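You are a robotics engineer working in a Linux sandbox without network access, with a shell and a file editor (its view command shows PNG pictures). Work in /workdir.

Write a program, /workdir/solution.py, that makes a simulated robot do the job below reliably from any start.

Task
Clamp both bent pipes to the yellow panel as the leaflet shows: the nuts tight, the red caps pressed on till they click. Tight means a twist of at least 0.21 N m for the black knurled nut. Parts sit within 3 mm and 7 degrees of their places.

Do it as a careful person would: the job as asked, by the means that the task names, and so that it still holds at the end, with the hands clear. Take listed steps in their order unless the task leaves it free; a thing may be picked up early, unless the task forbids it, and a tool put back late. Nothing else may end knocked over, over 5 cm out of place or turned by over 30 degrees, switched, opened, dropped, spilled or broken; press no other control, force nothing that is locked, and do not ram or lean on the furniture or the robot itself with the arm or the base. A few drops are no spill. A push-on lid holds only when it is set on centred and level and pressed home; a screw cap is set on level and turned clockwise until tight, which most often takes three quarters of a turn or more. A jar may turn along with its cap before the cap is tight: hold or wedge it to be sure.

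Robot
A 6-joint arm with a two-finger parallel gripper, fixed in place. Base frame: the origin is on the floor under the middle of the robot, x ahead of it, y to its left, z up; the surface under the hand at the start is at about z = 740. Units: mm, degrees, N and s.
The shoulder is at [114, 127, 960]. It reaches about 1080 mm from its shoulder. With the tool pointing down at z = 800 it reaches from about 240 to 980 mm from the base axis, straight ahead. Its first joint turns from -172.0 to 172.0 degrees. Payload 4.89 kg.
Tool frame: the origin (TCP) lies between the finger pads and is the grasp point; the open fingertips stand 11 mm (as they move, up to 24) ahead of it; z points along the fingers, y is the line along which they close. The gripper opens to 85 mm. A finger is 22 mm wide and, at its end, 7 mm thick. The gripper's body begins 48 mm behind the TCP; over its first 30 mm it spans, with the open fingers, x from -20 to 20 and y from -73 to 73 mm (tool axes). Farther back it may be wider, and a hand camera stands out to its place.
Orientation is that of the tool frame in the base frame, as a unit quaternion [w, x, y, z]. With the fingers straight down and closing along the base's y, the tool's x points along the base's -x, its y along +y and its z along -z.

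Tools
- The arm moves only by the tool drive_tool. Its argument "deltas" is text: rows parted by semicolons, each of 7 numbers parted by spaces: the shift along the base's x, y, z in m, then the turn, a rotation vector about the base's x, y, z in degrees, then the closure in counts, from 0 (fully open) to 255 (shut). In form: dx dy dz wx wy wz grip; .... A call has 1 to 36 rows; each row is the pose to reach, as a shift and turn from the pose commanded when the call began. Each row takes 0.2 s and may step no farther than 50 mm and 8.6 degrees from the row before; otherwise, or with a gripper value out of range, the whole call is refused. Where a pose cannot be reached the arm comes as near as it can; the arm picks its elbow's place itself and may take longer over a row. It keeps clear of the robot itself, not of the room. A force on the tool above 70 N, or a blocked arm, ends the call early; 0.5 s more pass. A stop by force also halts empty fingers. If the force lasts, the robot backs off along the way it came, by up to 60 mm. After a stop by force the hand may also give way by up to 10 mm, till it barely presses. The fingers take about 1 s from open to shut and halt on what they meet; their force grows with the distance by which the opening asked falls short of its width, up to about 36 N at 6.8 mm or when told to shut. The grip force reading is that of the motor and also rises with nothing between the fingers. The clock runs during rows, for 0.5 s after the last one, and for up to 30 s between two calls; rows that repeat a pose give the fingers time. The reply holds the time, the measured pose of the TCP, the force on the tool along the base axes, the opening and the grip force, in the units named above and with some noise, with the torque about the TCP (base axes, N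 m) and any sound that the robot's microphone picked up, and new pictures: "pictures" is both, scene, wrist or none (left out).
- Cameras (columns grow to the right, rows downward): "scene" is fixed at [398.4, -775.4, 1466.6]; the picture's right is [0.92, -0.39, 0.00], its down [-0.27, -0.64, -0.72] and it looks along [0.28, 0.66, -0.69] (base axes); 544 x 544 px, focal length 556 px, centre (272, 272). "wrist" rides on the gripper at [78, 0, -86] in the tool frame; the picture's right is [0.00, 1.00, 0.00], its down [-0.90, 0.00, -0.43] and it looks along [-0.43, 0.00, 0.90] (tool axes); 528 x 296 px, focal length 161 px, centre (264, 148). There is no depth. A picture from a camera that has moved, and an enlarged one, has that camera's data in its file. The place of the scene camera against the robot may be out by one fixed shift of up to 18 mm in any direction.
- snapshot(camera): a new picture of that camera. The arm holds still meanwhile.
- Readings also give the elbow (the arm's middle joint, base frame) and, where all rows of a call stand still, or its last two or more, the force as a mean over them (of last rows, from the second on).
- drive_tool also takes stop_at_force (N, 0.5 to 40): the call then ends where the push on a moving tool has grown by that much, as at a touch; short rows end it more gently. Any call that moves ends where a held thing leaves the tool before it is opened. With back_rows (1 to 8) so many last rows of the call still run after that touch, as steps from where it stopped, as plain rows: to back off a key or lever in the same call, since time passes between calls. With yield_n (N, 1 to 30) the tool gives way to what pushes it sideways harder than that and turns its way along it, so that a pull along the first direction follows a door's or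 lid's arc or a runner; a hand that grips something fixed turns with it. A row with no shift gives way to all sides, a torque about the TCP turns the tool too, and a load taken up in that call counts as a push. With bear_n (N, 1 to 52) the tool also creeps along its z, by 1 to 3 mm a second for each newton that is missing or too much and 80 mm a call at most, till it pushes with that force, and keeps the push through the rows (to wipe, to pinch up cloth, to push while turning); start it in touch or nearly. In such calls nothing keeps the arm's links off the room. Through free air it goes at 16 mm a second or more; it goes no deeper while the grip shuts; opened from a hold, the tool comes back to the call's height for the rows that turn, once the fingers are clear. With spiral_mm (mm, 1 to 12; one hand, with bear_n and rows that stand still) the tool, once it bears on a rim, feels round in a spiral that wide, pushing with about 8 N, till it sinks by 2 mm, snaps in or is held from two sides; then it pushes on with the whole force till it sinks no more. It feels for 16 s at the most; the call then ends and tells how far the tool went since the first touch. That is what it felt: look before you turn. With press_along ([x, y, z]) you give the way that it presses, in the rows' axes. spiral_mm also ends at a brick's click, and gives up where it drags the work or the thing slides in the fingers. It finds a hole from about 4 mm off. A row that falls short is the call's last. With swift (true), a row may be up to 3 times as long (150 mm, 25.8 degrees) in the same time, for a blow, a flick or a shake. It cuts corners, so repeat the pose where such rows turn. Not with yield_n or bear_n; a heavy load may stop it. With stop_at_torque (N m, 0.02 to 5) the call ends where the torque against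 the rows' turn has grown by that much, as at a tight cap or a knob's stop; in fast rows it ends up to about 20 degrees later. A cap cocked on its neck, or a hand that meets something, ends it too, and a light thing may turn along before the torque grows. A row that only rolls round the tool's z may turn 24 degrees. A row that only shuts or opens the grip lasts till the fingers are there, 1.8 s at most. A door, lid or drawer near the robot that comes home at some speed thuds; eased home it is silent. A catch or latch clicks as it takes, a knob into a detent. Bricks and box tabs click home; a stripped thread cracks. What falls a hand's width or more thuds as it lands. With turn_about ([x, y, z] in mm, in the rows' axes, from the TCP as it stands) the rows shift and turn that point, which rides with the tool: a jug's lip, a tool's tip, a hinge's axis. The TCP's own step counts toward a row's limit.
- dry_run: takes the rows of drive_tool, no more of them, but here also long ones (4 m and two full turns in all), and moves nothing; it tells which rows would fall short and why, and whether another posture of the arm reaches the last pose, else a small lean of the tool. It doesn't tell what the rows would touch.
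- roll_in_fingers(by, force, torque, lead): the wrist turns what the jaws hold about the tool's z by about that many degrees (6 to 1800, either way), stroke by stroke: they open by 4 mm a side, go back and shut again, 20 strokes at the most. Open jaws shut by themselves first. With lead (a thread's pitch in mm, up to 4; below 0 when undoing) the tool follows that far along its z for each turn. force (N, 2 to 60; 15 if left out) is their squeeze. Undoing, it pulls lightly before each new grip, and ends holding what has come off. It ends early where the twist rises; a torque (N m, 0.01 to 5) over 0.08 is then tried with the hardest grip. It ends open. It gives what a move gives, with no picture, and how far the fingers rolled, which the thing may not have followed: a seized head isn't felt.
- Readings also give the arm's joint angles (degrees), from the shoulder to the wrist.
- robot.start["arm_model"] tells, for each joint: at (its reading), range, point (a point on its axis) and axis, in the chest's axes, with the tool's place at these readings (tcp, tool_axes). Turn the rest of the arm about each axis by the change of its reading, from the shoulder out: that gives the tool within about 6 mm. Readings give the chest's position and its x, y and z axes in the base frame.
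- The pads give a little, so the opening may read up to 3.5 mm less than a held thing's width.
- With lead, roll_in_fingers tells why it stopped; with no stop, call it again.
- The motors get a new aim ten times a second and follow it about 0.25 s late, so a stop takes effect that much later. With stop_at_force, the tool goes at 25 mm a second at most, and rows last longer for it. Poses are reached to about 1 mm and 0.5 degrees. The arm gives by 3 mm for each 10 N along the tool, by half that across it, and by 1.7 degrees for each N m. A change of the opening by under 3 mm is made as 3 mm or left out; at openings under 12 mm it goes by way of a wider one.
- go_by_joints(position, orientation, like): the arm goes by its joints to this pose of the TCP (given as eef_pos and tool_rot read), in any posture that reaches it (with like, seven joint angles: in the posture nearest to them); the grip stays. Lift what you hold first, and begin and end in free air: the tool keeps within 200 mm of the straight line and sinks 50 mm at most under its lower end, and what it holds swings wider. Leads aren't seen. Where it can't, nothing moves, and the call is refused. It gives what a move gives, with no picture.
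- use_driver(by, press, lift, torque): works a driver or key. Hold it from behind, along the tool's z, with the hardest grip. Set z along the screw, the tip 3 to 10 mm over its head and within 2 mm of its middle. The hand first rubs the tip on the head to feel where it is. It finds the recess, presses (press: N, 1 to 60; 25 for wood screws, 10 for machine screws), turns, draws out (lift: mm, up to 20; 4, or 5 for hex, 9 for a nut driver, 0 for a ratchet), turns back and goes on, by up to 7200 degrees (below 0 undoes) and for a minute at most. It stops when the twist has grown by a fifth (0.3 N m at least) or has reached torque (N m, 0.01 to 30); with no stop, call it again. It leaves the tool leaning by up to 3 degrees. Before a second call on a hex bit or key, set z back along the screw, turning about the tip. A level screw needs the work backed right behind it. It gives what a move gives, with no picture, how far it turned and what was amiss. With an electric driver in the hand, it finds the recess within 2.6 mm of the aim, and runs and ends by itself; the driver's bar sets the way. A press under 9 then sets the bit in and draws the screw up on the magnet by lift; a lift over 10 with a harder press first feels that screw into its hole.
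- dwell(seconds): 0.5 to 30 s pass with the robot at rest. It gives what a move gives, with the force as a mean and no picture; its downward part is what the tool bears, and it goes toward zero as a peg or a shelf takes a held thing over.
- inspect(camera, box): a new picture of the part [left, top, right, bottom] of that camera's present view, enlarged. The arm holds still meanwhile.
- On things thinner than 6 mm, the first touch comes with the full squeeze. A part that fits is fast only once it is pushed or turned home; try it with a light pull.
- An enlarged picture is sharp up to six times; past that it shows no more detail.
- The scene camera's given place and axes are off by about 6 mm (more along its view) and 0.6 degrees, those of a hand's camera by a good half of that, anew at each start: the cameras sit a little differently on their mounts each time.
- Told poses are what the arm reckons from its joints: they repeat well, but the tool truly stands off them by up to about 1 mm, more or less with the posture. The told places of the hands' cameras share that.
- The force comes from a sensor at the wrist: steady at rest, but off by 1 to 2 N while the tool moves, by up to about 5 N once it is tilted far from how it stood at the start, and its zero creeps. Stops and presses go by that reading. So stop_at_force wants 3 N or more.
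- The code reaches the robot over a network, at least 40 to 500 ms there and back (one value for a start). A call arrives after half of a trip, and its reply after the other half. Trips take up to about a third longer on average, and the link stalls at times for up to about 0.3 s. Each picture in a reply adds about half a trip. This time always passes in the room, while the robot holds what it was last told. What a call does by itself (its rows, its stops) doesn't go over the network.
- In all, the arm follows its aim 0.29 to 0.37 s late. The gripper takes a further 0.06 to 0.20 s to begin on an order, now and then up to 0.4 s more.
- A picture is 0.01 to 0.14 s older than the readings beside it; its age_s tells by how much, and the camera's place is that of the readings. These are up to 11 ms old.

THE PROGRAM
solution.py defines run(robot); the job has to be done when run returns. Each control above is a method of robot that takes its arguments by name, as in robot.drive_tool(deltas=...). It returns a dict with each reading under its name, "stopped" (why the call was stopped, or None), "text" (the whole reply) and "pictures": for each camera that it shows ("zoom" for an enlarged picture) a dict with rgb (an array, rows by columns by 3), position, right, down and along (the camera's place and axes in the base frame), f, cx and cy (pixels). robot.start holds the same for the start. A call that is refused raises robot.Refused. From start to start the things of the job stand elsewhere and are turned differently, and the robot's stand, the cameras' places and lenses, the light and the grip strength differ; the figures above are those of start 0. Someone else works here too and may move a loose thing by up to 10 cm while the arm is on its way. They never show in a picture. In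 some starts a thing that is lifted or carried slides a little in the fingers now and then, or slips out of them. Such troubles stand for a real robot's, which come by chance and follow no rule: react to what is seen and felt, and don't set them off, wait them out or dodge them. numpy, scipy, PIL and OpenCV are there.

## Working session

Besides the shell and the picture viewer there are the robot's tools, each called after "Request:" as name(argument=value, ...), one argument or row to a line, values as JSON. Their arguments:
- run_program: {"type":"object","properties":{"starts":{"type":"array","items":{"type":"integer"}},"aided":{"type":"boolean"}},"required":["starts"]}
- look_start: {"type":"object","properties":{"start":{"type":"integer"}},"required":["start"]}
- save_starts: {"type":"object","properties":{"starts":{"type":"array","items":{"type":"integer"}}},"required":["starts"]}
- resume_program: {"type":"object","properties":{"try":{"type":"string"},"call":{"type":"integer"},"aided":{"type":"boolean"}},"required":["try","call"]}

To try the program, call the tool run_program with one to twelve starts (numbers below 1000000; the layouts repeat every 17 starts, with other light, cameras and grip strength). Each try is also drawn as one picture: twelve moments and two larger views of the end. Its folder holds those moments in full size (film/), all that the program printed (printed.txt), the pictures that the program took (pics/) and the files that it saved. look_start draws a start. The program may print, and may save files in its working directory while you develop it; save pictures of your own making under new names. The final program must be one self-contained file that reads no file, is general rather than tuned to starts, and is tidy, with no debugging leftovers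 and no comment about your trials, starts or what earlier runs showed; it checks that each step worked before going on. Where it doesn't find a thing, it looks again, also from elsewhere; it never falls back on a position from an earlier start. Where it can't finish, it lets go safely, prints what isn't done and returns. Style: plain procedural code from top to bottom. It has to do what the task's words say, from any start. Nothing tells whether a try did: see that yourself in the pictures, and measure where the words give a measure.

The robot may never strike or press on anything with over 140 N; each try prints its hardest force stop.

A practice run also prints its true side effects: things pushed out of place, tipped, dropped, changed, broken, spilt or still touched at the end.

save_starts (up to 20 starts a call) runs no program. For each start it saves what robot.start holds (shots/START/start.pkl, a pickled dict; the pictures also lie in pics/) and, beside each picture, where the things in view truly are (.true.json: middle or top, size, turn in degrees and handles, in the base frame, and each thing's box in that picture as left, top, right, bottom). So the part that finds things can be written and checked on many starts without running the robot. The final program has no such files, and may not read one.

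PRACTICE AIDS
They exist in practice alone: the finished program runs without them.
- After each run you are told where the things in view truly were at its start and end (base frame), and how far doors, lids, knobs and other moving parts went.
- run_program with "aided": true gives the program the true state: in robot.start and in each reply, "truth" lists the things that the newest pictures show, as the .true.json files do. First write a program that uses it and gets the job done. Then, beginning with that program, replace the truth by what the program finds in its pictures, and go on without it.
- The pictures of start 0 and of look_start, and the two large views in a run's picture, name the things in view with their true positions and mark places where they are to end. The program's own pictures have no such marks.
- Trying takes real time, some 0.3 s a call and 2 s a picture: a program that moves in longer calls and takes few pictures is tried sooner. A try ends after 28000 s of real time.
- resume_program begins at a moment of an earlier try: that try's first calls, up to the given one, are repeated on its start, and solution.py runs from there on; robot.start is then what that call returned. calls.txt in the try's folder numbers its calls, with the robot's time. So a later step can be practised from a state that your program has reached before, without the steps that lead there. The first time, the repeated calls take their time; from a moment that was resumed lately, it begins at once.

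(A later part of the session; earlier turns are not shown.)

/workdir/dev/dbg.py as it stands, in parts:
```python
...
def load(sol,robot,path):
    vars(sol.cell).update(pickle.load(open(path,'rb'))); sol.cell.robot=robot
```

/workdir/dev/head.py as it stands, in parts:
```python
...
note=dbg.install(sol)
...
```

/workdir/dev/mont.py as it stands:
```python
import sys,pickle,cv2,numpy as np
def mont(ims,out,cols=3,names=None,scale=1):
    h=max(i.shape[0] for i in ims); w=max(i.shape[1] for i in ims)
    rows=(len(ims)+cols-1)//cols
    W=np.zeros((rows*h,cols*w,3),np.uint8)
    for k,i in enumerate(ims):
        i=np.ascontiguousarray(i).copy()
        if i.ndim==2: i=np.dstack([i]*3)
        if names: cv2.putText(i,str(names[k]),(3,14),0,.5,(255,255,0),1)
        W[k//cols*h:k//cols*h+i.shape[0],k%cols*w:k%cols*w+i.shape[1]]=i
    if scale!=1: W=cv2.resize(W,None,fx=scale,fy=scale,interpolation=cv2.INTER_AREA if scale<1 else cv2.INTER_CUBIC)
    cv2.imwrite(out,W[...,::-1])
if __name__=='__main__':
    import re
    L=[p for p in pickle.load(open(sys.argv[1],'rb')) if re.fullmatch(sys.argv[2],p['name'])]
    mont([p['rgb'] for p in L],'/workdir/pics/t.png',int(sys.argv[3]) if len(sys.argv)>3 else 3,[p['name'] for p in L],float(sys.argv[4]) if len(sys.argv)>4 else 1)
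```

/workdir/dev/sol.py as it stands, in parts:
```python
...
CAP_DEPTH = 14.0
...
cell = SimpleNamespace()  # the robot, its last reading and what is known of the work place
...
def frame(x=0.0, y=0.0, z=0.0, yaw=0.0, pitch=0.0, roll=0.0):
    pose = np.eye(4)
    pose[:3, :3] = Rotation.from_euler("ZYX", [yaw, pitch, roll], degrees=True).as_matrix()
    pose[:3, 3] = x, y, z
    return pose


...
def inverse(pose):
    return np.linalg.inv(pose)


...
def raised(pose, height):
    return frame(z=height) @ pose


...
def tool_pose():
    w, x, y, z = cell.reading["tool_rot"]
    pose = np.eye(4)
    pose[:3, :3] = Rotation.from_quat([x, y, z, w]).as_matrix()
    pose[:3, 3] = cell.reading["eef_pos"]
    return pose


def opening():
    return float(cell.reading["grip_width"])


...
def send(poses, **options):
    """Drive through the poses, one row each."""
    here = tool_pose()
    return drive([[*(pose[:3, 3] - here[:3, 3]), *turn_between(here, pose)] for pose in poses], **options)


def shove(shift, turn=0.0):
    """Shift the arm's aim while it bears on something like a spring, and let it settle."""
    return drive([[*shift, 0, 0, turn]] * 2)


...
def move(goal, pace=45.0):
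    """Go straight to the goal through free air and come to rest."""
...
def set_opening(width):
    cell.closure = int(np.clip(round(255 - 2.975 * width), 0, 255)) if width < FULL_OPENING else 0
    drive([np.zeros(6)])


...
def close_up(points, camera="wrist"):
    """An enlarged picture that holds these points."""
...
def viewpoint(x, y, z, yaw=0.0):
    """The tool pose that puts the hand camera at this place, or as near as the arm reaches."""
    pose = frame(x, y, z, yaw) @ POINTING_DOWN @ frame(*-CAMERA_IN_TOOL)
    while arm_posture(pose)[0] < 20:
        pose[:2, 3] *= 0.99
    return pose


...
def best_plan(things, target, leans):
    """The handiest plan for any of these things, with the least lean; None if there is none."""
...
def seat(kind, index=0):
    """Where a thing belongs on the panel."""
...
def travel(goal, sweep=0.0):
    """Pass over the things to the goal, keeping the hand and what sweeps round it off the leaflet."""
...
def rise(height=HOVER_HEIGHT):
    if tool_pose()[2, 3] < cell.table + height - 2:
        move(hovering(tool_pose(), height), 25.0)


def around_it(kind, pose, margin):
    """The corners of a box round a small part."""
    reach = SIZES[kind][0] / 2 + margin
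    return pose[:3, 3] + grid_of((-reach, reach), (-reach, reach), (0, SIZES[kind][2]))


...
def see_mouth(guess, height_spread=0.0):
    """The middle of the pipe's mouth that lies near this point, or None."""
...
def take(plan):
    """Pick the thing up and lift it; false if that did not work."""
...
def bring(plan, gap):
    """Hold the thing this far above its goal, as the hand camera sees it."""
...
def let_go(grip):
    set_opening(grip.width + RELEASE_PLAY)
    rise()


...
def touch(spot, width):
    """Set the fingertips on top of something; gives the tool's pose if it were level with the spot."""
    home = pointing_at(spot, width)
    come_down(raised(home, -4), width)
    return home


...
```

```bash
cd /workdir && cat src/d_plan.py src/e_hand.py src/f_fit.py
```

```text
# ---------------------------------------------------------------- room for the hand

def balls(points, radius):
    return np.c_[points, np.full(len(points), radius)]


def top_grid(length, width, height, step=6.0):
    spread = lambda size: np.linspace(-size / 2, size / 2, int(size / step) + 2)
    return grid_of(spread(length), spread(width), [height])


def solid(kind):
    """Balls (x, y, z, radius) that cover a thing from above, in its own frame."""
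    if kind in ROUND:
        diameter, _, height = SIZES[kind]
        return balls(np.vstack([ring(diameter / 2, height), ring(diameter / 4, height, 8)])[:, :3], 0.0)
    if kind in SIZES:
        return balls(top_grid(*SIZES[kind]), 0.0)
    axis = pipe_runs(kind)
    for x, y, top in pipe_ends(kind):
        axis += [line((x + END_BEND, y, 0), (x, y, END_BEND), 5, 0), line((x, y, 12), (x, y, top - TUBE_RADIUS), 8, 0)]
    mouths = [ring(TUBE_RADIUS, top, 12, x, y) for x, y, top in pipe_ends(kind)]
    return np.vstack([balls(np.vstack(axis)[:, :3], TUBE_RADIUS), balls(np.vstack(mouths)[:, :3], 0.0)])


def placed(pose, shape):
    return np.c_[carried(pose, shape[:, :3]), shape[:, 3]]


def obstacles(without=None):
    """Everything that stands on the table, as balls in the base frame."""
    board = cell.leaflet @ frame(pitch=-LEAFLET_SLOPE) @ frame(LEAFLET_SIZE[1] / 2)
    shapes = [placed(board, balls(top_grid(*LEAFLET_SIZE[::-1], 0.0, 10.0), 6.0)),
              placed(cell.panel, balls(top_grid(*PANEL_SIZE[:2], 0.0), 0.0))]
    for x, y, turn in STUDS:
        fixed = np.vstack([balls(top_grid(*CHANNEL_SIZE), 0.0), balls(grid_of([0], [0], np.arange(STUD_TOP - 4, 0, -6)), 4.0)])
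        shapes.append(placed(cell.panel @ frame(x, y, 0, turn), fixed))
    shapes += [placed(thing.pose, solid(thing.kind)) for thing in cell.loose + cell.fitted if thing is not without]
    return np.vstack(shapes)


def clearance(tool, width, around):
    """The least gap between the hand and these balls."""
    near = around[np.linalg.norm(around[:, :3] - tool[:3, 3], axis=1) < 260]
    points = carried(inverse(tool), near[:, :3])[:, None]
    boxes = hand_boxes(width)
    outside = np.maximum(boxes[:, 0] - points, points - boxes[:, 1])
    gaps = np.linalg.norm(np.maximum(outside, 0), axis=2) + np.minimum(outside.max(2), 0)
    return float(np.min(gaps - near[:, 3:], initial=100.0))


# ---------------------------------------------------------------- choosing a grip

def pinches(kind):
    """Where the fingers may take a thing: x, y, the height of the pads' middle and of the tips,
    the turn of the hand, the width held, and a cost."""
    if kind in PIPES:
        return [(x, y, 45.0, PIPE_TIPS[kind], np.sign(y) * (45 + skew) + flip, 2 * TUBE_RADIUS, abs(skew) / 3 + flip_cost)
                for x, y, _ in pipe_ends(kind) for skew in (0, -12, 12) for flip, flip_cost in ((180, 0), (0, 3))]
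    length, width, height = SIZES[kind]
    across, along = TIP_HEIGHTS[kind]
    if kind in ROUND:
        return [(0, 0, 0.6 * height, across, turn, width, 0) for turn in range(0, 360, 15)]
    return [(0, 0, 0.7 * height, tips, turn + flip, span, cost) for flip in (0, 180)
            for tips, turn, span, cost in ((across, 0, width, 0), (along, 90, length, 1))]


def grips(kind, lean):
    """The grips with the hand leaning this much about the line along which it closes."""
    found = []
    for x, y, middle, tips, turn, width, cost in pinches(kind):
        depth = (middle - tips - 11 * abs(np.sin(np.radians(lean)))) / np.cos(np.radians(lean))
        pose = frame(x, y, middle, turn, lean) @ frame(z=tip_length(width) - depth) @ POINTING_DOWN
        found.append(SimpleNamespace(pose=pose, width=width, cost=cost))
    return found


def tool_cost(tool, width, around):
    """How awkward the hand stands at this pose; infinite where it cannot stand or rise from there."""
    if not (within_reach(tool) and within_reach(hovering(tool))):
        return np.inf
    gap = clearance(tool, width, around)
    return np.inf if gap < 0.5 else 40 / gap + abs(arm_posture(tool)[1]) / 45


def hovering(tool, height=HOVER_HEIGHT):
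    """This tool pose, at the height at which it passes over everything."""
    return raised(tool, cell.table + height - tool[2, 3])


def alike(kind, pose):
    """The poses in which a thing looks the same."""
    turns = [0] if kind in PIPES else range(0, 360, 15 if kind in ROUND else 180)
    return [pose @ frame(yaw=turn) for turn in turns]


def plans_for(thing, target, lean):
    """Ways to take a thing and bring it to the target, each with its cost."""
    around = obstacles(without=thing)
    options = [(grip.cost + tool_cost(thing.pose @ grip.pose, grip.width + FINGER_PLAY, around), grip)
               for way in {lean, -lean} for grip in grips(thing.kind, way)]
    options = sorted((option for option in options if np.isfinite(option[0])), key=lambda option: option[0])
    return [SimpleNamespace(thing=thing, grip=grip, goal=goal,
                            cost=cost + tool_cost(goal @ grip.pose, grip.width + RELEASE_PLAY, around))
            for cost, grip in options[:3 if thing.kind in ROUND else None] for goal in alike(thing.kind, target)]


def best_plan(things, target, leans):
    """The handiest plan for any of these things, with the least lean; None if there is none."""
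    for lean in leans:
        plans = [plan for thing in things for plan in plans_for(thing, target, lean) if np.isfinite(plan.cost)]
        if plans:
            return min(plans, key=lambda plan: plan.cost)
    return None


def seat(kind, index=0):
    """Where a thing belongs on the panel."""
    axis = CHANNEL_FLOOR + HALF_SIZE[2]
    if kind in PIPES:
        return cell.panel @ frame(STUDS[2][0] + (GROOVE_OFFSET if kind == "outer" else -GROOVE_OFFSET), 0, axis)
    if kind == "cap":
        pipe = list(PIPES)[index // 2]
        return seat(pipe) @ frame(*pipe_ends(pipe)[index % 2] - (0, 0, CAP_DEPTH))
    top = axis + HALF_SIZE[2] + PLATE_SHEET
    heights = {"lower": CHANNEL_FLOOR, "upper": axis, "plate": top - PLATE_SIZE[2], "nut": top}
    x, y, turn = STUDS[index]
    return cell.panel @ frame(x, y, heights[kind], turn)


# ---------------------------------------------------------------- taking and setting down

def travel(goal, sweep=0.0):
    """Pass over the things to the goal, keeping the hand and what sweeps round it off the leaflet."""
    limit = cell.panel[0, 3] + PANEL_SIZE[0] / 2 - sweep
    for end in (tool_pose(), goal):
        if end[0, 3] > limit + 5 and (sweep or apart(tool_pose(), goal) > 60):
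            move(frame(limit - end[0, 3]) @ end, 35.0)
    move(goal, 35.0)


def rise(height=HOVER_HEIGHT):
    if tool_pose()[2, 3] < cell.table + height - 2:
        move(hovering(tool_pose(), height), 25.0)


def around_it(kind, pose, margin):
    """The corners of a box round a small part."""
    reach = SIZES[kind][0] / 2 + margin
    return pose[:3, 3] + grid_of((-reach, reach), (-reach, reach), (0, SIZES[kind][2]))


def look_closely(thing, grip):
    """Measure a loose thing from above; false if it is no longer there."""
    if thing.kind in PIPES:
        return look_at_pipe(thing, grip)
    picture = close_up(around_it(thing.kind, thing.pose, 10))
    pose, _ = search(picture, thing.kind, thing.pose, 7.5, np.arange(-12, 13, 3))
    pose, support = fit_standing(picture, thing.kind, pose)
    clarity = edge_strength(picture, visible_outline(picture, OUTLINES[thing.kind], pose), pose[None])[0]
    note("look", thing.kind, clarity, support, (inverse(thing.pose) @ pose)[:2, 3], picture=(picture, OUTLINES[thing.kind], pose))
    thing.pose = pose
    return clarity > 0.45


def see_mouth(guess, height_spread=0.0):
    """The middle of the pipe's mouth that lies near this point, or None."""
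    picture = close_up(guess + grid_of((-20, 20), (-20, 20), [0]))
    shifts = np.arange(-9, 9.1, 0.75)
    poses = frame(*guess) @ nudges(grid_of(shifts, shifts, [-height_spread, 0, height_spread], [0], [0], [0]))
    best = poses[edge_strength(picture, mouth_outline(FROM_ABOVE), poses).argmax()]
    pose, support = fit([picture], mouth_outline, best, (3, 3, height_spread, 0, 0, 0), (1, 0.6, 0.4, 0.3))
    note("mouth", support, pose[:3, 3] - guess, picture=(picture, mouth_outline, pose))
    return pose[:3, 3] if support > 0.6 else None


def measure_pipe(kind, guess, height_spread=0.0):
    """A pipe's pose from its two mouths, each seen from straight above; None if they are not there."""
    mouths = []
    for end in carried(guess, pipe_ends(kind)):
        travel(viewpoint(end[0], end[1], cell.table + HOVER_HEIGHT - CAMERA_IN_TOOL[2]))
        mouths.append(see_mouth(end, height_spread))
        if mouths[-1] is None:
            return None
    across, middle = mouths[0] - mouths[1], np.mean(mouths, axis=0)
    if abs(np.linalg.norm(across) - 2 * PIPES[kind].half_width) > 3:
        return None
    yaw, roll = np.degrees([np.arctan2(-across[0], across[1]), np.arcsin(across[2] / np.linalg.norm(across))])
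    pitch = np.degrees((middle[2] - guess[2, 3] - END_HEIGHT) / PIPES[kind].length)
    return frame(*middle, yaw, pitch, roll) @ frame(PIPES[kind].length, 0, -END_HEIGHT)


def look_at_pipe(pipe, grip):
    end = carried(pipe.pose, min(pipe_ends(pipe.kind), key=lambda end: np.linalg.norm(end - grip.pose[:3, 3])))
    mouth = see_mouth(end)
    return mouth is not None and np.linalg.norm(mouth - end) < 2


def holding(grip):
    return abs(opening() - grip.width) < 3.6


def take(plan):
    """Pick the thing up and lift it; false if that did not work."""
    thing, grip = plan.thing, plan.grip
    set_opening(FULL_OPENING)
    travel(hovering(thing.pose @ grip.pose))
    if not look_closely(thing, grip):
        return False
    set_opening(grip.width + FINGER_PLAY)
    grasp = thing.pose @ grip.pose
    move(raised(grasp, 45), 25.0)
    if feel(grasp, 5):
        note("blocked", tool_pose()[2, 3] - grasp[2, 3])
        rise()
        return False
    set_opening(grip.width - 5 if thing.kind == "cap" else 0)
    note("gripped", opening(), cell.reading["grasp_force"], cell.reading["ft_force"])
    if not holding(grip):
        set_opening(grip.width + FINGER_PLAY)
        rise()
        return False
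    cell.loose = [other for other in cell.loose if other is not thing]
    grip.held = inverse(tool_pose()) @ thing.pose
    rise(carrying_height(thing.kind))
    return holding(grip)


def carrying_height(kind):
    return HOVER_HEIGHT + (45 if kind in PIPES else 0)


def measure_in_hand(kind, grip):
    """See how the thing sits in the fingers now; false if it cannot be made out there."""
    tool = tool_pose()
    pose = tool @ grip.held
    if kind in PIPES:
        picture = snapshot()
        pivot = inverse(pose) @ tool @ frame(z=5)
        outline = lambda eye: moved_outline(inverse(pivot), tube_outline(kind, carried(pivot, eye)))
        found, support = fit([warmth_picture(picture)], outline, pose @ pivot, (2, 0.5, 2, 3, 3, 3), (14, 10, 7, 5, 3, 2))
    else:
        picture = close_up(around_it(kind, pose, 6))
        pivot = inverse(pose) @ tool @ frame(z=tip_length(grip.width) - 5)
        outline = lambda eye: moved_outline(inverse(pivot), OUTLINES[kind](carried(pivot, eye)))
        found, support = fit([picture], outline, pose @ pivot, (1.5, 0.5, 0.5, 0.2, 1, 0.2), (2, 1.5, 1, 0.6, 0.4))
    change = inverse(pose @ pivot) @ found
    note("in hand", kind, support, change[:3, 3], turn_between(np.eye(4), change), picture=(picture, outline, found))
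    grip.held = inverse(tool) @ found @ inverse(pivot)
    return support > 0.25


def moved_outline(pose, edges):
    return np.hstack([carried(pose, edges[:, :3]), edges[:, 3:] @ pose[:3, :3].T])


def bring(plan, gap):
    """Hold the thing this far above its goal, as the hand camera sees it."""
    kind, grip = plan.thing.kind, plan.grip
    above = raised(plan.goal, gap)
    travel(hovering(above @ inverse(grip.held), carrying_height(kind)), 220.0 if kind in PIPES else 0.0)
    move(above @ inverse(grip.held), 20.0)
    if not (holding(grip) and measure_in_hand(kind, grip)):
        return False
    move(above @ inverse(grip.held))
    return True


def height_above(goal, grip):
    return (tool_pose() @ grip.held)[2, 3] - goal[2, 3]


def let_go(grip):
    set_opening(grip.width + RELEASE_PLAY)
    rise()


# ---------------------------------------------------------------- seating things

def work_in(home, across, span):
    """Bear on a thing and drag it to and fro until it drops into its seat; tells whether it did.

    The tool touches the thing, and stands at home once that is seated. The seats have sharp rims,
    on which a straight push does not centre anything."""
    height = lambda: tool_pose()[2, 3] - home[2, 3]
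    shove((0, 0, -height() - BEARING_DEPTH))
    twists = iter([0.0, 0.8, -1.6, 2.4, -3.2] + [1.6, -1.6] * 20)
    offset, step, lowest = 0.0, 1.2, height()
    log = [height()]
    for count in range(30):
        if height() < 0.5 + 0.03 * count:
            break
        twist = 0.0
        if height() > lowest + 0.6 or offset * np.sign(step) >= span:
            step, lowest, twist = -step, height(), next(twists)
            log.append("R")
        lowest = min(lowest, height())
        offset += step
        shove(step * across, twist)
        log.append(height())
    seated = height() < 1.5
    note("work in", seated, offset, " ".join(x if x == "R" else "%.1f" % x for x in log))
    shove((0, 0, BEARING_DEPTH - 0.5))
    if offset:
        shove(-offset * across)
    return seated


def pointing_at(spot, width):
    """The tool pose with the fingertips on either side of this spot along its y, the handier way round."""
    poses = [spot @ frame(z=tip_length(width), yaw=yaw) @ POINTING_DOWN for yaw in (0, 180)]
    return min(poses, key=lambda pose: abs(arm_posture(pose)[1]))


def come_down(home, width, force=4):
    """Bring the fingers, opened this wide, down to a tool pose or until they touch."""
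    rise()
    set_opening(width)
    travel(hovering(home))
    move(raised(home, 25), 25.0)
    return feel(home, force)


def touch(spot, width):
    """Set the fingertips on top of something; gives the tool's pose if it were level with the spot."""
    home = pointing_at(spot, width)
    come_down(raised(home, -4), width)
    return home


def bed_pipe(kind):
    """Work the pipe into its three grooves with the fingertips."""
    seated = []
    for index in (2, 0, 1):
        outward = GROOVE_OFFSET * (1 if kind == "outer" else -1) * (-1 if STUDS[index][1] < 0 else 1)
        crown = seat("upper", index) @ frame(outward, 0, TUBE_RADIUS)
        seated.append(work_in(touch(crown, 20), crown[:3, 0], 10))
    rise()
    return all(seated)


def sits(kind, index):
    """Whether the hand camera sees the part on its seat."""
    goal = seat(kind, index)
    rise()
    set_opening(FULL_OPENING)
    if apart(tool_pose(), goal) > 10:
        travel(hovering(pointing_at(frame(*goal[:3, 3]), FULL_OPENING)))
    picture = close_up(around_it(kind, goal, 10))
    pose, support = fit([picture], OUTLINES[kind], goal, (2, 2, 3, 0, 0, 0 if kind in ROUND else 3), (3, 2, 1.5, 1, 0.7))
    error = inverse(goal) @ pose
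    note("sits", kind, index, support, error[:3, 3], yaw_of(error), picture=(picture, OUTLINES[kind], pose))
    return support > 0.5 and abs(error[2, 3]) < 1.3 and abs(yaw_of(error)) < 2


def reseat(kind, index):
    """Square an upper half, with its plate if it has one, and work it down onto the pipes again."""
    upper = seat("upper", index)
    length = HALF_SIZE[0]
    grasp = pointing_at(upper @ frame(z=7, yaw=90), length)
    come_down(grasp, length + 20)
    set_opening(0)
    set_opening(length + 20)
    home = touch(seat(kind, index) @ frame(z=SIZES[kind][2], yaw=90), 35)
    excess = tool_pose()[2, 3] - home[2, 3]
    note("excess", excess)
    if excess > 1.2:
        come_down(grasp, length + FINGER_PLAY)
        set_opening(0)
        work_in(raised(tool_pose(), -excess), upper[:3, 0], 4.5)
        set_opening(length + RELEASE_PLAY)
    rise()
```

```bash
cd /workdir && cat dev/head.py dev/dbg.py dev/build.py dev/nv.py; cat solution.py | tail -60
```

```text
import sys,pickle; sys.path.insert(0,'/workdir/dev')
import sol,dbg
from sol import *
note=dbg.install(sol)
def rel(a,b):
    d=inverse(a)@b; return d[:3,3],turn_between(np.eye(4),d)
def meas(kind):
    g=seat(kind); M=[]
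    set_opening(85)
    for end in carried(g,pipe_ends(kind)):
        travel(viewpoint(end[0],end[1],cell.table+231)); sol.note=lambda *a,**k:0; M.append(see_mouth(end,4)-end); sol.note=note
    note('   MOUTHS',kind,*M)
def handy(pose):
    return min((pose,pose@frame(yaw=180)),key=lambda p:abs(arm_posture(p)[1]))
def touch_tube(kind,i):
    x,y,turn=STUDS[i]; s=15 if kind=='outer' else -15
    c=handy(cell.panel@frame(x+(s if i==2 else 0),y+np.sign(y)*s,21.3-0.5+7.5+tip_length(20),0 if i==2 else 90)@POINTING_DOWN)
    set_opening(20); travel(hovering(c,100)); move(raised(c,10)); feel(raised(c,-5),3); z0=tool_pose()[2,3]-c[2,3]
    send([tool_pose()]*4,bear_n=3); z1=tool_pose()[2,3]-c[2,3]
    rise(100); return z1
def raw(dx=0,dy=0,dz=0,n=3,**kw):
    cell.reading=cell.robot.drive_tool(deltas='; '.join([f'{dx/1000} {dy/1000} {dz/1000} 0 0 0 {cell.closure}']*n),**kw)
import sys,time,pickle; sys.path.insert(0,'/workdir/dev')
import numpy as np, cv2
np.set_printoptions(precision=2,suppress=True,linewidth=200)
def install(sol):
    cell=sol.cell; count=[0]
    def fmt(a):
        if isinstance(a,(float,np.floating)): return '%.2f'%a
        return str(a)
    def note(*a,picture=None):
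        tag=''
        if picture is not None:
            p,outline,pose=picture; count[0]+=1; tag='[n%03d]'%count[0]
            im=np.clip(p.image,0,255).astype(np.uint8).copy()
            if outline is not None:
                E=sol.visible_outline(p,outline,pose)
                for u,v in sol.project(p,sol.carried(pose,E[:,:3])): cv2.circle(im,(int((u-.5)*16),int((v-.5)*16)),13,(255,0,255),-1,cv2.LINE_AA,4)
            cv2.imwrite('n%03d_%s.jpg'%(count[0],'_'.join(str(x) for x in a[:2] if isinstance(x,str)).replace(' ','')),im[...,::-1])
            q=sol.SimpleNamespace(**vars(p)); q.image=p.image.astype(np.float16)
            pickle.dump(dict(p=q,pose=pose,mounts=cell.mounts,args=a),open('n%03d.pkl'%count[0],'wb'))
        print('%6.1f'%cell.reading['t'],*[fmt(x) for x in a],tag,flush=True)
    sol.note=note
    return note
def save(sol,name):
    d={k:v for k,v in vars(sol.cell).items() if k not in('robot',)}
    pickle.dump(d,open(name+'.state','wb')); print('STATE',name,'t=%.1f'%sol.cell.reading['t'])
def load(sol,robot,path):
    vars(sol.cell).update(pickle.load(open(path,'rb'))); sol.cell.robot=robot
import glob,sys
s=''.join(open(f).read() for f in sorted(glob.glob('/workdir/src/[a-z]_*.py')))
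open('/workdir/dev/sol.py','w').write(s)
if len(sys.argv)>1: open('/workdir/solution.py','w').write(s)
import sys,glob,cv2
import os
if os.path.exists("/workdir/pics/t.png"): os.remove("/workdir/pics/t.png")
sys.path.insert(0,'/workdir/dev')
from mont import mont
# nv.py run cols scale n n n
d=glob.glob(f'/workdir/runs/{sys.argv[1]}')[0]
fs=[glob.glob(f'{d}/n{int(n):03d}*.jpg')[0] for n in sys.argv[4:]]
mont([cv2.imread(f)[...,::-1] for f in fs],'/workdir/pics/t.png',int(sys.argv[2]),[f.split('/')[-1][:-4] for f in fs],float(sys.argv[3]))
import sys,pickle; sys.path.insert(0,'/workdir/dev')
import sol,dbg
from sol import *
note=dbg.install(sol)
def rel(a,b):
    d=inverse(a)@b; return d[:3,3],turn_between(np.eye(4),d)
def meas(kind):
    g=seat(kind); M=[]
    set_opening(85)
    for end in carried(g,pipe_ends(kind)):
        travel(viewpoint(end[0],end[1],cell.table+231)); sol.note=lambda *a,**k:0; M.append(see_mouth(end,4)-end); sol.note=note
    note('   MOUTHS',kind,*M)
def handy(pose):
    return min((pose,pose@frame(yaw=180)),key=lambda p:abs(arm_posture(p)[1]))
def touch_tube(kind,i):
    x,y,turn=STUDS[i]; s=15 if kind=='outer' else -15
    c=handy(cell.panel@frame(x+(s if i==2 else 0),y+np.sign(y)*s,21.3-0.5+7.5+tip_length(20),0 if i==2 else 90)@POINTING_DOWN)
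    set_opening(20); travel(hovering(c,100)); move(raised(c,10)); feel(raised(c,-5),3); z0=tool_pose()[2,3]-c[2,3]
    send([tool_pose()]*4,bear_n=3); z1=tool_pose()[2,3]-c[2,3]
    rise(100); return z1
def raw(dx=0,dy=0,dz=0,n=3,**kw):
    cell.reading=cell.robot.drive_tool(deltas='; '.join([f'{dx/1000} {dy/1000} {dz/1000} 0 0 0 {cell.closure}']*n),**kw)
def h(spot,w,name):
    home=touch(spot,w); send([tool_pose()]*4,bear_n=4); note('height',name,tool_pose()[2,3]-home[2,3],opening(),cell.reading['ft_force'])
def run(robot):
    dbg.load(sol,robot,'/workdir/runs/034_start0/nuts.state'); cell.reading=robot.dwell(seconds=.5)
    h(cell.panel@frame(-45,0,0),20,'panel')
    h(seat('nut',0)@frame(z=16),14,'nut vs 55.6')
    h(seat('nut',0)@frame(yaw=90),40,'plate vs 39.6')
    cap=[x for x in cell.loose if x.kind=='cap'][0]
    h(frame(*cap.pose[:3,3])@frame(z=17),4,'cap vs 17')
    rise(); set_opening(85)
    kind='cap'; i=0
    g=seat(kind,i); end=g[:3,3]+(0,0,CAP_DEPTH)
    travel(viewpoint(end[0],end[1],cell.table+231)); m=see_mouth(end,2); g[:3,3]+=m-end
    pl=best_plan([x for x in cell.loose if x.kind==kind],g,(0,8,16,24,32))
    if not take(pl): print('take failed'); return
    if not bring(pl,CAP_DEPTH+8): print('bring failed'); return
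    home=pl.goal@inverse(pl.grip.held); dbg.save(sol,'capheld'); pickle.dump(pl,open('pl.pkl','wb'))
    N=lambda s:note(s,tool_pose()[:3,3]-home[:3,3],cell.reading['ft_force'],opening(),cell.reading['grasp_force'],cell.reading['stopped'],[l for l in cell.reading['text'].split('\n') if 'click' in l or 'sound' in l or 'heard' in l],picture=(close_up(around_it('cap',tool_pose()@pl.grip.held,10)),cap_outline,tool_pose()@pl.grip.held))
    feel(raised(home,-3),4); N('touch')
    for k in range(9):
        shove((0,0,-2)); N('push')
        if cell.reading['ft_force'][2]>40: break
    shove((0,0,0.3*cell.reading['ft_force'][2])); let_go(pl.grip)
    note('after',picture=(close_up(around_it('cap',g,10),'scene'),cap_outline,g))
```

View /workdir/start0/pics/000_scene.png

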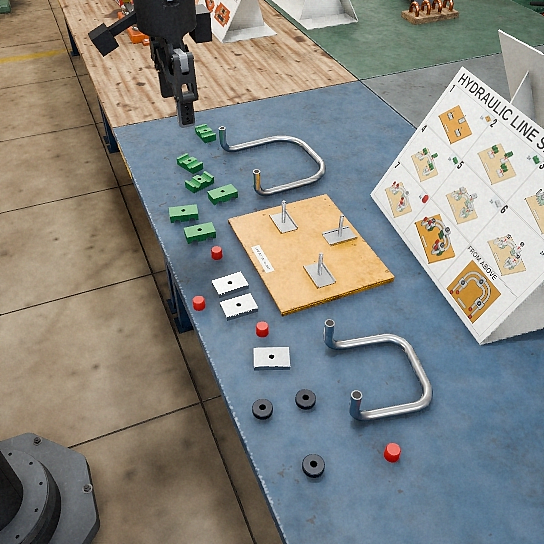

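```bash
cd /workdir && cat runs/036_start0/printed.txt; ls runs/036_start0 | head -50; tail -30 runs/036_start0/calls.txt | cut -c1-200; ls pics; ls shots | head -40
```

```text
1291.2 height panel 0.40 19.90 [-0.7, 0.9, 4.5] 
1304.1 height nut vs 55.6 -0.84 14.00 [-0.3, 0.7, 4.5] 
1317.0 height plate vs 39.6 -0.04 39.90 [-0.6, 1.0, 4.4] 
1330.2 height cap vs 17 0.06 0.00 [0.1, -0.2, 2.3] 
1338.4 mouth 1.00 [0.81 0.   0.32] [n001]
1344.8 look cap 0.81 0.54 [1.04 0.13] [n002]
1352.7 gripped 20.60 24.00 [0.2, -0.4, 0.2] 
1360.2 in hand cap 0.58 [ 0.66 -0.06 -0.25] [ 0.01  1.02 -0.  ] [n003]
STATE capheld t=1361.6
1363.0 touch [ 0.05  0.19 11.52] [0.5, 0.5, 0.4] 20.60 24.90 stopped in row 3: the force on the tool changed by as much as was asked; the commanded pose now lies on the row's line, as far along as the tool got [] [n004]
1364.2 push [-0.05 -0.11 10.52] [0.9, 0.7, 0.3] 20.60 24.10 None [] [n005]
1365.4 push [-0.05 -0.11  8.32] [0.4, 0.3, 0.0] 20.60 24.00 None [] [n006]
1366.6 push [-0.05 -0.11  6.32] [0.6, 0.3, 0.2] 20.60 24.70 None [] [n007]
1367.8 push [0.15 0.19 4.22] [0.4, 0.3, 0.2] 20.60 24.30 None [] [n008]
1369.0 push [0.15 0.09 2.82] [0.5, 0.5, 1.8] 20.60 24.30 None [] [n009]
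1370.4 push [ 0.25 -0.01  2.72] [-0.6, 0.8, 6.9] 20.60 24.20 None [] [n010]
1371.6 push [ 0.35 -0.01  2.62] [-2.4, 1.3, 11.4] 20.60 24.60 None [] [n011]
1372.8 push [ 0.35 -0.11  2.52] [-3.4, 1.6, 16.2] 20.60 24.80 None [] [n012]
1374.0 push [ 0.35 -0.11  2.52] [-4.0, 1.3, 18.3] 20.60 24.70 None [] [n013]
1379.7 after [n014]
calls.txt
capheld.state
film
film.png
n001.pkl
n001_mouth.jpg
n002.pkl
n002_look_cap.jpg
n003.pkl
n003_inhand_cap.jpg
n004.pkl
n004_touch.jpg
n005.pkl
n005_push.jpg
n006.pkl
n006_push.jpg
n007.pkl
n007_push.jpg
n008.pkl
n008_push.jpg
n009.pkl
n009_push.jpg
n010.pkl
n010_push.jpg
n011.pkl
n011_push.jpg
n012.pkl
n012_push.jpg
n013.pkl
n013_push.jpg
n014.pkl
n014_after.jpg
pics
pl.pkl
printed.txt
solution.py
553 1354.8 s drive_tool
554 1358.7 s drive_tool
555 1360.2 s drive_tool
556 1360.2 s inspect
557 1361.6 s drive_tool
558 1363.0 s drive_tool
559 1363.1 s inspect
560 1364.2 s drive_tool
561 1364.3 s inspect
562 1365.4 s drive_tool
563 1365.5 s inspect
564 1366.6 s drive_tool
565 1366.7 s inspect
566 1367.8 s drive_tool
567 1367.8 s inspect
568 1369.0 s drive_tool
569 1369.3 s inspect
570 1370.4 s drive_tool
571 1370.5 s inspect
572 1371.6 s drive_tool
573 1371.7 s inspect
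574 1372.8 s drive_tool
575 1372.9 s inspect
576 1374.0 s drive_tool
577 1374.0 s inspect
578 1375.2 s drive_tool
579 1376.9 s drive_tool
580 1378.4 s drive_tool
581 1379.7 s drive_tool
582 1379.8 s inspect
m1.png
m2.png
m3.png
t.png
t0.png
t17.png
t2.png
t26.png
t9.png
z.png
0
1
10
11
12
13
14
15
16
2
3
4
5
6
7
8
9
```

```bash
cd /workdir && python3 dev/nv.py '036*' 2 1.0 2 3 4 9 13 14
```

```text
(no output)
```

View /workdir/pics/t.png

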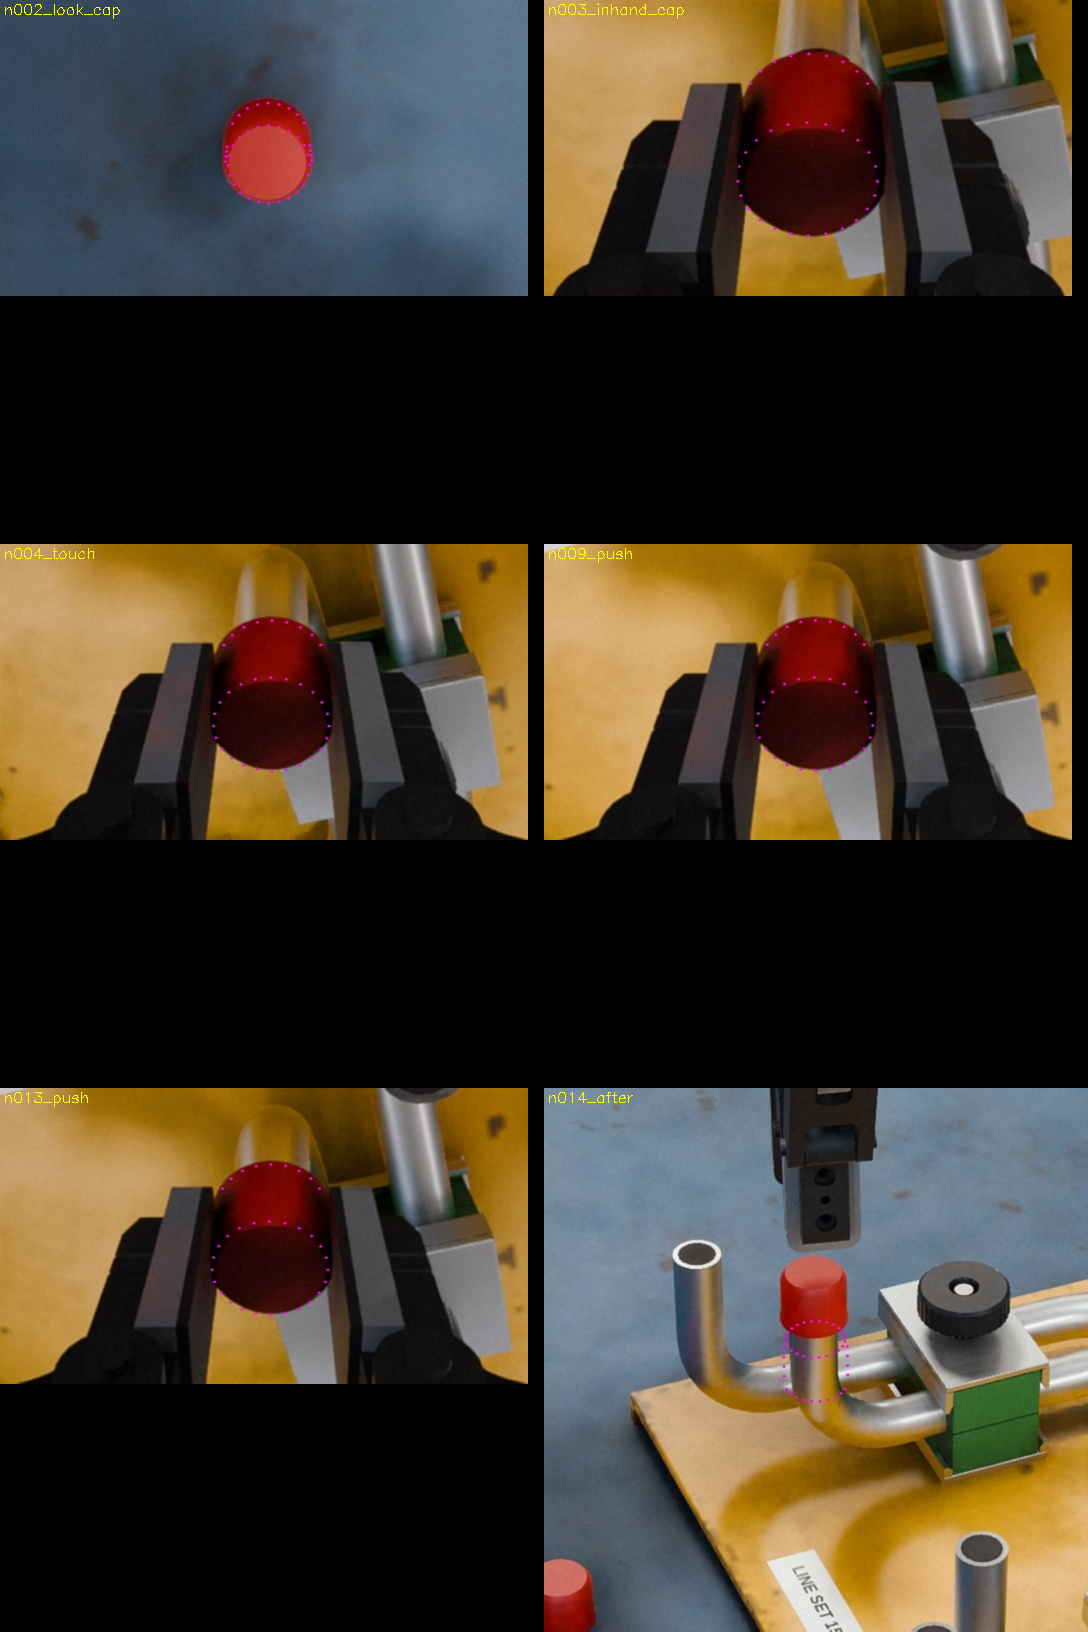

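```bash
cd /workdir && ls shots/0 shots/0/pics; python3 -c "
import json,glob
for f in glob.glob('shots/0/pics/*scene*.true.json'):
    d=json.load(open(f))
    print(type(d))
    for t in (d if isinstance(d,list) else d.get('things',d)): print(t)
"; for s in 1 2 3 4 5; do python3 -c "
import json,glob
for f in glob.glob('shots/$s/pics/*scene*.true.json'):
    d=json.load(open(f))
    print({t['name'][:22]:t['size'] for t in (d if isinstance(d,list) else d.get('things',d)) if 'size' in t})
"; done
```

```text
shots/0:
pics
start.pkl

shots/0/pics:
000_scene.json
000_scene.png
000_wrist.json
000_wrist.png
```

```bash
cd /workdir && ls -la shots/0/pics shots/1/pics start0 start0/pics; cat shots/0/pics/000_scene.json | head -50; ls runs | tail -50; ls runs/036_start0/pics | head; cat dev/t7.py; cat dev/off.py
```

```text
shots/0/pics:
total 804
drwxr-xr-x 2 agent agent   4096 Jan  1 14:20 .
drwxr-xr-x 3 agent agent   4096 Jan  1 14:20 ..
-rw-r--r-- 1 agent agent    195 Jan  1  1970 000_scene.json
-rw-r--r-- 1 agent agent 550436 Jan  1  1970 000_scene.png
-rw-r--r-- 1 agent agent    189 Jan  1  1970 000_wrist.json
-rw-r--r-- 1 agent agent 252605 Jan  1  1970 000_wrist.png

shots/1/pics:
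total 800
drwxr-xr-x 2 agent agent   4096 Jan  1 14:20 .
drwxr-xr-x 3 agent agent   4096 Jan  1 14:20 ..
-rw-r--r-- 1 agent agent    196 Jan  1  1970 000_scene.json
-rw-r--r-- 1 agent agent 544971 Jan  1  1970 000_scene.png
-rw-r--r-- 1 agent agent    193 Jan  1  1970 000_wrist.json
-rw-r--r-- 1 agent agent 253861 Jan  1  1970 000_wrist.png

start0:
total 12
drwxr-xr-x 3 agent agent 4096 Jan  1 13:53 .
drwxr-xr-x 8 agent agent 4096 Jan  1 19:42 ..
drwxr-xr-x 2 agent agent 4096 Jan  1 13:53 pics

start0/pics:
total 772
drwxr-xr-x 2 agent agent   4096 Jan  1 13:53 .
drwxr-xr-x 3 agent agent   4096 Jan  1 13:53 ..
-rw-r--r-- 1 agent agent    195 Jan  1  1970 000_scene.json
-rw-r--r-- 1 agent agent 533925 Jan  1  1970 000_scene.png
-rw-r--r-- 1 agent agent    189 Jan  1  1970 000_wrist.json
-rw-r--r-- 1 agent agent 236590 Jan  1  1970 000_wrist.png
{"position": [398.4, -775.4, 1466.6], "right": [0.92, -0.3918, 0.0], "down": [-0.2722, -0.6392, -0.7193], "along": [0.2818, 0.6617, -0.6947], "f": 556.4, "cx": 272.0, "cy": 272.0, "age_s": 0.071}008_start11
008_start12
008_start13
008_start14
008_start15
008_start16
008_start9
009_start0
010_start0
011_start17
011_start18
011_start19
011_start20
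011_start21
011_start22
011_start23
011_start24
011_start25
012_start26
012_start27
012_start28
012_start29
012_start30
012_start31
012_start32
012_start33
013_start0
014_start0
015_start0
016_start0
017_start0
018_start0
019_start0
020_start0
021_start0
022_start0
023_start0
024_start0
025_start0
026_start0
027_start0
028_start0
029_start0
030_start0
031_start0
032_start0
033_start0
034_start0
035_start0
036_start0
576_zoom.json
576_zoom.png
608_zoom.json
608_zoom.png
611_zoom.json
611_zoom.png
620_zoom.json
620_zoom.png
623_zoom.json
623_zoom.png
from off import *
import time,collections
def mosaic(P,step=2.):
    G=table_points(step,cell.table+10)
    best=np.full(G.shape[:2],1e9); out=np.zeros(G.shape,np.float32)
    for p in P:
        px=project(p,G); ok=np.all((px>2)&(px<np.array(p.image.shape[1::-1])-2),-1)
        d=np.linalg.norm(G-camera_pose(p)[:3,3],axis=-1); m=ok&(d<best); best[m]=d[m]; out[m]=sample(p.image,px)[m]
    return np.ascontiguousarray(out.astype(np.uint8))
def mark(im,X,c,step=2.):
    for x,y,_ in carried(inverse(cell.panel),X): cv2.circle(im,(int((y-TABLE_EXTENT[1][0])/step),int((x-TABLE_EXTENT[0][0])/step)),1,c,-1)
if __name__=='__main__':
  ims=[];N=[]
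  for s in map(int,sys.argv[1:]):
    P=loadsv(f'sv/{s}.pkl')[:6]; t=time.time()
    L,sc=leaflet_in(P); cell.leaflet=L
    F=distinct([f for p in P for f in parts_in(p)]); t1=time.time()-t
    Q=pipes_in(P)
    print(s,'%.1f %.1f'%(t1,time.time()-t),dict(sorted(collections.Counter(f.kind for f in F).items())),'minclar %.2f'%min(f.clarity for f in F),'grooves',np.array([max([0]+[f.grooves for f in F if f.kind=='upper']),min([1]+[f.grooves for f in F if f.kind=='lower'])]),np.array([(q.clarity,q.support) for q in Q]).ravel(),'leaf %.2f'%sc,(inverse(cell.panel)@L)[:2,3])
    im=mosaic(P)
    for f in F: mark(im,carried(f.pose,OUTLINES[f.kind](FROM_ABOVE)[::2,:3]),dict(lower=(255,0,255),upper=(255,255,0),plate=(255,0,0),nut=(0,255,255),cap=(255,255,255))[f.kind])
    for q in Q: mark(im,carried(q.pose,np.vstack([np.vstack(pipe_runs(q.kind))[:,:3],pipe_ends(q.kind)])),(255,0,0))
    mark(im,carried(L,line((0,-210,0),(0,210,0),40,0)[:,:3]),(255,0,255))
    pickle.dump(dict(loose=F+Q,leaflet=L,panel=cell.panel,table=cell.table),open(f'sv/{s}.found','wb'))
    ims.append(im[::-1,::-1]); N.append(s)
  mont(ims,f'../pics/t{sys.argv[1]}.png',3,N)
import sys,json,glob,pickle; sys.path.insert(0,'/workdir/dev')
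import sol
from sol import *
from mont import mont
np.set_printoptions(precision=2,suppress=True,linewidth=200)
MOUNT0=np.eye(4); MOUNT0[:3,:3]=Rotation.from_euler('xyz',[-25.47,0,90],degrees=True).as_matrix(); MOUNT0[:3,3]=[77.5,-.1,-86.6]
cell.mounts={'wrist':np.eye(4),'scene':np.eye(4)}
cell.reading=dict(tool_rot=[0,0,1,0],eef_pos=[0,0,2000],grip_width=85)
def loadpic(f,camera='wrist',width=85):
    d=json.load(open(f[:-4]+'.json')); d['rgb']=cv2.imread(f)[...,::-1]
    p=as_picture(d,camera); p.opening=width
    if camera=='wrist': p.tool=p.told@inverse(MOUNT0)
    return p
def overlay(p,items=(),pts=None):
    im=np.clip(p.image,0,255).astype(np.uint8).copy()
    for outline,pose in items:
        E=visible_outline(p,outline,pose)
        for u,v in project(p,carried(pose,E[:,:3])): cv2.circle(im,(int((u-.5)*16),int((v-.5)*16)),13,(255,0,255),-1,cv2.LINE_AA,4)
    if pts is not None:
        for u,v in project(p,pts): cv2.circle(im,(int((u-.5)*16),int((v-.5)*16)),24,(0,255,255),-1,cv2.LINE_AA,4)
    return im
def loadsv(f):
    d=pickle.load(open(f,'rb'))
    for p in d['pics']: p.image=p.image.astype(np.float32)
    cell.panel,cell.table,cell.mounts=d['panel'],d['table'],d['mounts']
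    return d['pics']
```

```bash
cd /workdir && cat dev/head.py > solution.py && cat >> solution.py <<'EOF'
def run(robot):
    dbg.load(sol,robot,'/workdir/runs/036_start0/capheld.state'); cell.reading=robot.dwell(seconds=.5)
    pl=pickle.load(open('/workdir/runs/036_start0/pl.pkl','rb'))
    top=frame(*pl.goal[:3,3])@frame(z=17)
    home=touch(top,0)
    N=lambda s:note(s,tool_pose()[:3,3]-home[:3,3],cell.reading['ft_force'],opening(),cell.reading['stopped'],list(cell.reading.keys())[8:])
    N('touch')
    for k in range(12):
        shove((0,0,-2)); N('push'); print(cell.reading['text'][-300:] if 'lick' in cell.reading['text'] else '')
        if cell.reading['ft_force'][2]>52 or 'lick' in cell.reading['text']: break
    print(cell.reading['text'])
    shove((0,0,0.3*cell.reading['ft_force'][2])); N('eased'); rise()
    home=touch(top,0); send([tool_pose()]*4,bear_n=4); N('touch'); rise()
    note('after',picture=(close_up(around_it('cap',pl.goal,20),'scene'),cap_outline,pl.goal))
EOF
```

```text
(no output)
```

Request:
resume_program(
  try="036_start0",
  call=582,
)

```text
start 0: the program ran to its end; ended at 1412 s after 27 calls; force stops 0; side effects: none; picture: runs/037_start0/film.png
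truly, at the start (base frame, mm): 
truly, at the end (base frame, mm): green clamp shell middle [756.0, 2.0, 763.0], turned -90.0 degrees; green clamp shell middle [839.0, -77.0, 781.0], turned 180.0 degrees; steel cover plate middle [756.0, 2.0, 786.0], turned 90.0 degrees; green clamp shell middle [755.0, -158.0, 763.0], turned -90.0 degrees; green clamp shell middle [756.0, 2.0, 781.0], turned 90.0 degrees; steel cover plate middle [755.0, -157.0, 786.0], turned -91.0 degrees; green clamp shell middle [839.0, -77.0, 763.0], turned 180.0 degrees; green clamp shell middle [755.0, -158.0, 781.0], turned -91.0 degrees; steel cover plate middle [839.0, -78.0, 786.0], turned 180.0 degrees; large bent pipe middle [762.0, -78.0, 797.0], turned -91.0 degrees; small bent pipe middle [761.0, -78.0, 797.0], turned -90.0 degrees; black knurled nut middle [756.0, 3.0, 799.0], turned -144.0 degrees; black knurled nut middle [839.0, -78.0, 799.0], turned 11.0 degrees; black knurled nut middle [755.0, -157.0, 799.0], turned -57.0 degrees; red pipe cap middle [606.0, -26.0, 749.0], turned 111.0 degrees; red pipe cap middle [537.0, -139.0, 749.0], turned -56.0 degrees
s', 'elbow', "joints allow a turn about the tool's z of", 'chest position', 'chest axes', 'pictures'] 

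1392.5 push [-0.32  0.29  1.1 ] [-4.6, 2.2, 21.2] 0.00 None ['grasp_force', 'joint angles', 'elbow', "joints allow a turn about the tool's z of", 'chest position', 'chest axes', 'heard', 'pictures'] 

1393.6 push [-0.32  0.29  1.  ] [-4.8, 2.4, 25.1] 0.00 None ['grasp_force', 'joint angles', 'elbow', "joints allow a turn about the tool's z of", 'chest position', 'chest axes', 'pictures'] 

1394.7 push [-0.32  0.29  1.  ] [-5.8, 2.6, 29.4] 0.00 None ['grasp_force', 'joint angles', 'elbow', "joints allow a turn about the tool's z of", 'chest position', 'chest axes', 'pictures'] 

1395.8 push [-0.32  0.29  0.9 ] [-7.2, 2.8, 33.5] 0.00 None ['grasp_force', 'joint angles', 'elbow', "joints allow a turn about the tool's z of", 'chest position', 'chest axes', 'pictures'] 

1396.9 push [-0.32  0.29  0.9 ] [-8.2, 3.2, 38.2] 0.00 None ['grasp_force', 'joint angles', 'elbow', "joints allow a turn about the tool's z of", 'chest position', 'chest axes', 'pictures'] 

1398.0 push [-0.32  0.29  0.9 ] [-8.8, 3.4, 40.3] 0.00 None ['grasp_force', 'joint angles', 'elbow', "joints allow a turn about the tool's z of", 'chest position', 'chest axes', 'pictures'] 

1399.1 push [-0.32  0.29  0.8 ] [-9.6, 3.2, 44.7] 0.00 None ['grasp_force', 'joint angles', 'elbow', "joints allow a turn about the tool's z of", 'chest position', 'chest axes', 'pictures'] 

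1400.2 push [-0.32  0.29  0.8 ] [-10.2, 3.6, 48.8] 0.00 None ['grasp_force', 'joint angles', 'elbow', "joints allow a turn about the tool's z of", 'chest position', 'chest axes', 'pictures'] 

t: 1400.2
eef_pos: [697.7, -12.1, 860.6]
tool_rot: [0.003, -0.002, 1.0, -0.004]
ft_force: [-10.2, 3.6, 48.8]
ft_torque: [-0.1, 0.5, -0.03]
grip_width: 0.0
grasp_force: 26.2
joint angles: [-13.1, 29.1, 0.0, 96.9, 126.2, 90.3, -13.3]
elbow: [262.9, -40.0, 1331.2]
joints allow a turn about the tool's z of: [180.0, -160.0]
chest position: [-1.3, 0.2, 960.0]
chest axes: [[1.0, 0.0, 0.0014], [0.0, 1.0, -0.0001], [-0.0014, 0.0001, 1.0]]
1401.3 eased [-0.22  0.29  1.1 ] [-3.5, 1.9, 19.2] 0.00 None ['grasp_force', 'joint angles', 'elbow', "joints allow a turn about the tool's z of", 'chest position', 'chest axes', 'pictures'] 
1410.7 touch [-0.52 -0.21  1.4 ] [0.4, 1.5, 3.3] 0.00 None ['grip_width', 'grasp_force', 'joint angles', 'elbow', "joints allow a turn about the tool's z of", 'chest position', 'chest axes', 'pictures'] 
1412.0 after [n001]
```

```bash
cd /workdir && cut -c1-120 runs/037_start0/printed.txt | head -30; grep -n -i -B2 -A2 heard runs/037_start0/calls.txt | head
```

```text
1387.0 touch [-0.12  0.59  2.5 ] [0.9, 0.8, 1.3] 0.00 stopped in row 4: the force on the tool changed by as much as was 
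1388.1 push [-0.12  0.59  2.3 ] [-0.1, 0.9, 5.0] 0.00 None ['grasp_force', 'joint angles', 'elbow', "joints allow a turn

1389.2 push [-0.12  0.59  2.2 ] [-1.3, 1.4, 9.6] 0.00 None ['grasp_force', 'joint angles', 'elbow', "joints allow a turn

1390.3 push [-0.12  0.59  2.1 ] [-2.0, 1.5, 13.7] 0.00 None ['grasp_force', 'joint angles', 'elbow', "joints allow a tur

1391.4 push [-0.12  0.49  2.  ] [-3.2, 1.8, 18.1] 0.00 None ['grasp_force', 'joint angles', 'elbow', "joints allow a tur

1392.5 push [-0.32  0.29  1.1 ] [-4.6, 2.2, 21.2] 0.00 None ['grasp_force', 'joint angles', 'elbow', "joints allow a tur

1393.6 push [-0.32  0.29  1.  ] [-4.8, 2.4, 25.1] 0.00 None ['grasp_force', 'joint angles', 'elbow', "joints allow a tur

1394.7 push [-0.32  0.29  1.  ] [-5.8, 2.6, 29.4] 0.00 None ['grasp_force', 'joint angles', 'elbow', "joints allow a tur

1395.8 push [-0.32  0.29  0.9 ] [-7.2, 2.8, 33.5] 0.00 None ['grasp_force', 'joint angles', 'elbow', "joints allow a tur

1396.9 push [-0.32  0.29  0.9 ] [-8.2, 3.2, 38.2] 0.00 None ['grasp_force', 'joint angles', 'elbow', "joints allow a tur

1398.0 push [-0.32  0.29  0.9 ] [-8.8, 3.4, 40.3] 0.00 None ['grasp_force', 'joint angles', 'elbow', "joints allow a tur

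1399.1 push [-0.32  0.29  0.8 ] [-9.6, 3.2, 44.7] 0.00 None ['grasp_force', 'joint angles', 'elbow', "joints allow a tur

1400.2 push [-0.32  0.29  0.8 ] [-10.2, 3.6, 48.8] 0.00 None ['grasp_force', 'joint angles', 'elbow', "joints allow a tu

t: 1400.2
eef_pos: [697.7, -12.1, 860.6]
tool_rot: [0.003, -0.002, 1.0, -0.004]
ft_force: [-10.2, 3.6, 48.8]
ft_torque: [-0.1, 0.5, -0.03]
```

```bash
cd /workdir && cat dev/head.py > solution.py && cat >> solution.py <<'EOF'
def run(robot):
    dbg.load(sol,robot,'/workdir/runs/036_start0/capheld.state'); cell.reading=robot.dwell(seconds=.5)
    pl=pickle.load(open('/workdir/runs/036_start0/pl.pkl','rb'))
    top=frame(*pl.goal[:3,3])@frame(z=17)
    home=touch(top,0)
    N=lambda s:note(s,tool_pose()[:3,3]-home[:3,3],cell.reading['ft_force'],opening(),cell.reading['stopped'],repr(cell.reading.get('heard')))
    N('touch')
    for k in range(9):
        shove((0,0,-2)); N('push')
        if 'heard' in cell.reading: print(cell.reading['text'])
    rise()
    # second cap
    kind='cap'; i=1
    set_opening(85)
    g=seat(kind,i); end=g[:3,3]+(0,0,CAP_DEPTH)
    travel(viewpoint(end[0],end[1],cell.table+231)); m=see_mouth(end,2); g[:3,3]+=m-end
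    pl=best_plan([x for x in cell.loose if x.kind==kind],g,(0,8,16,24,32))
    if not take(pl): print('take failed'); return
    if not bring(pl,CAP_DEPTH+8): print('bring failed'); return
    home=pl.goal@inverse(pl.grip.held)
    move(raised(home,16))
    for k in range(7):
        shove((0,0,-2)); N('push')
    let_go(pl.grip)
    top=frame(*pl.goal[:3,3])@frame(z=17)
    home=touch(top,0); N('touch')
    for k in range(12):
        shove((0,0,-2)); N('push')
    rise()
EOF
```

```text
(no output)
```

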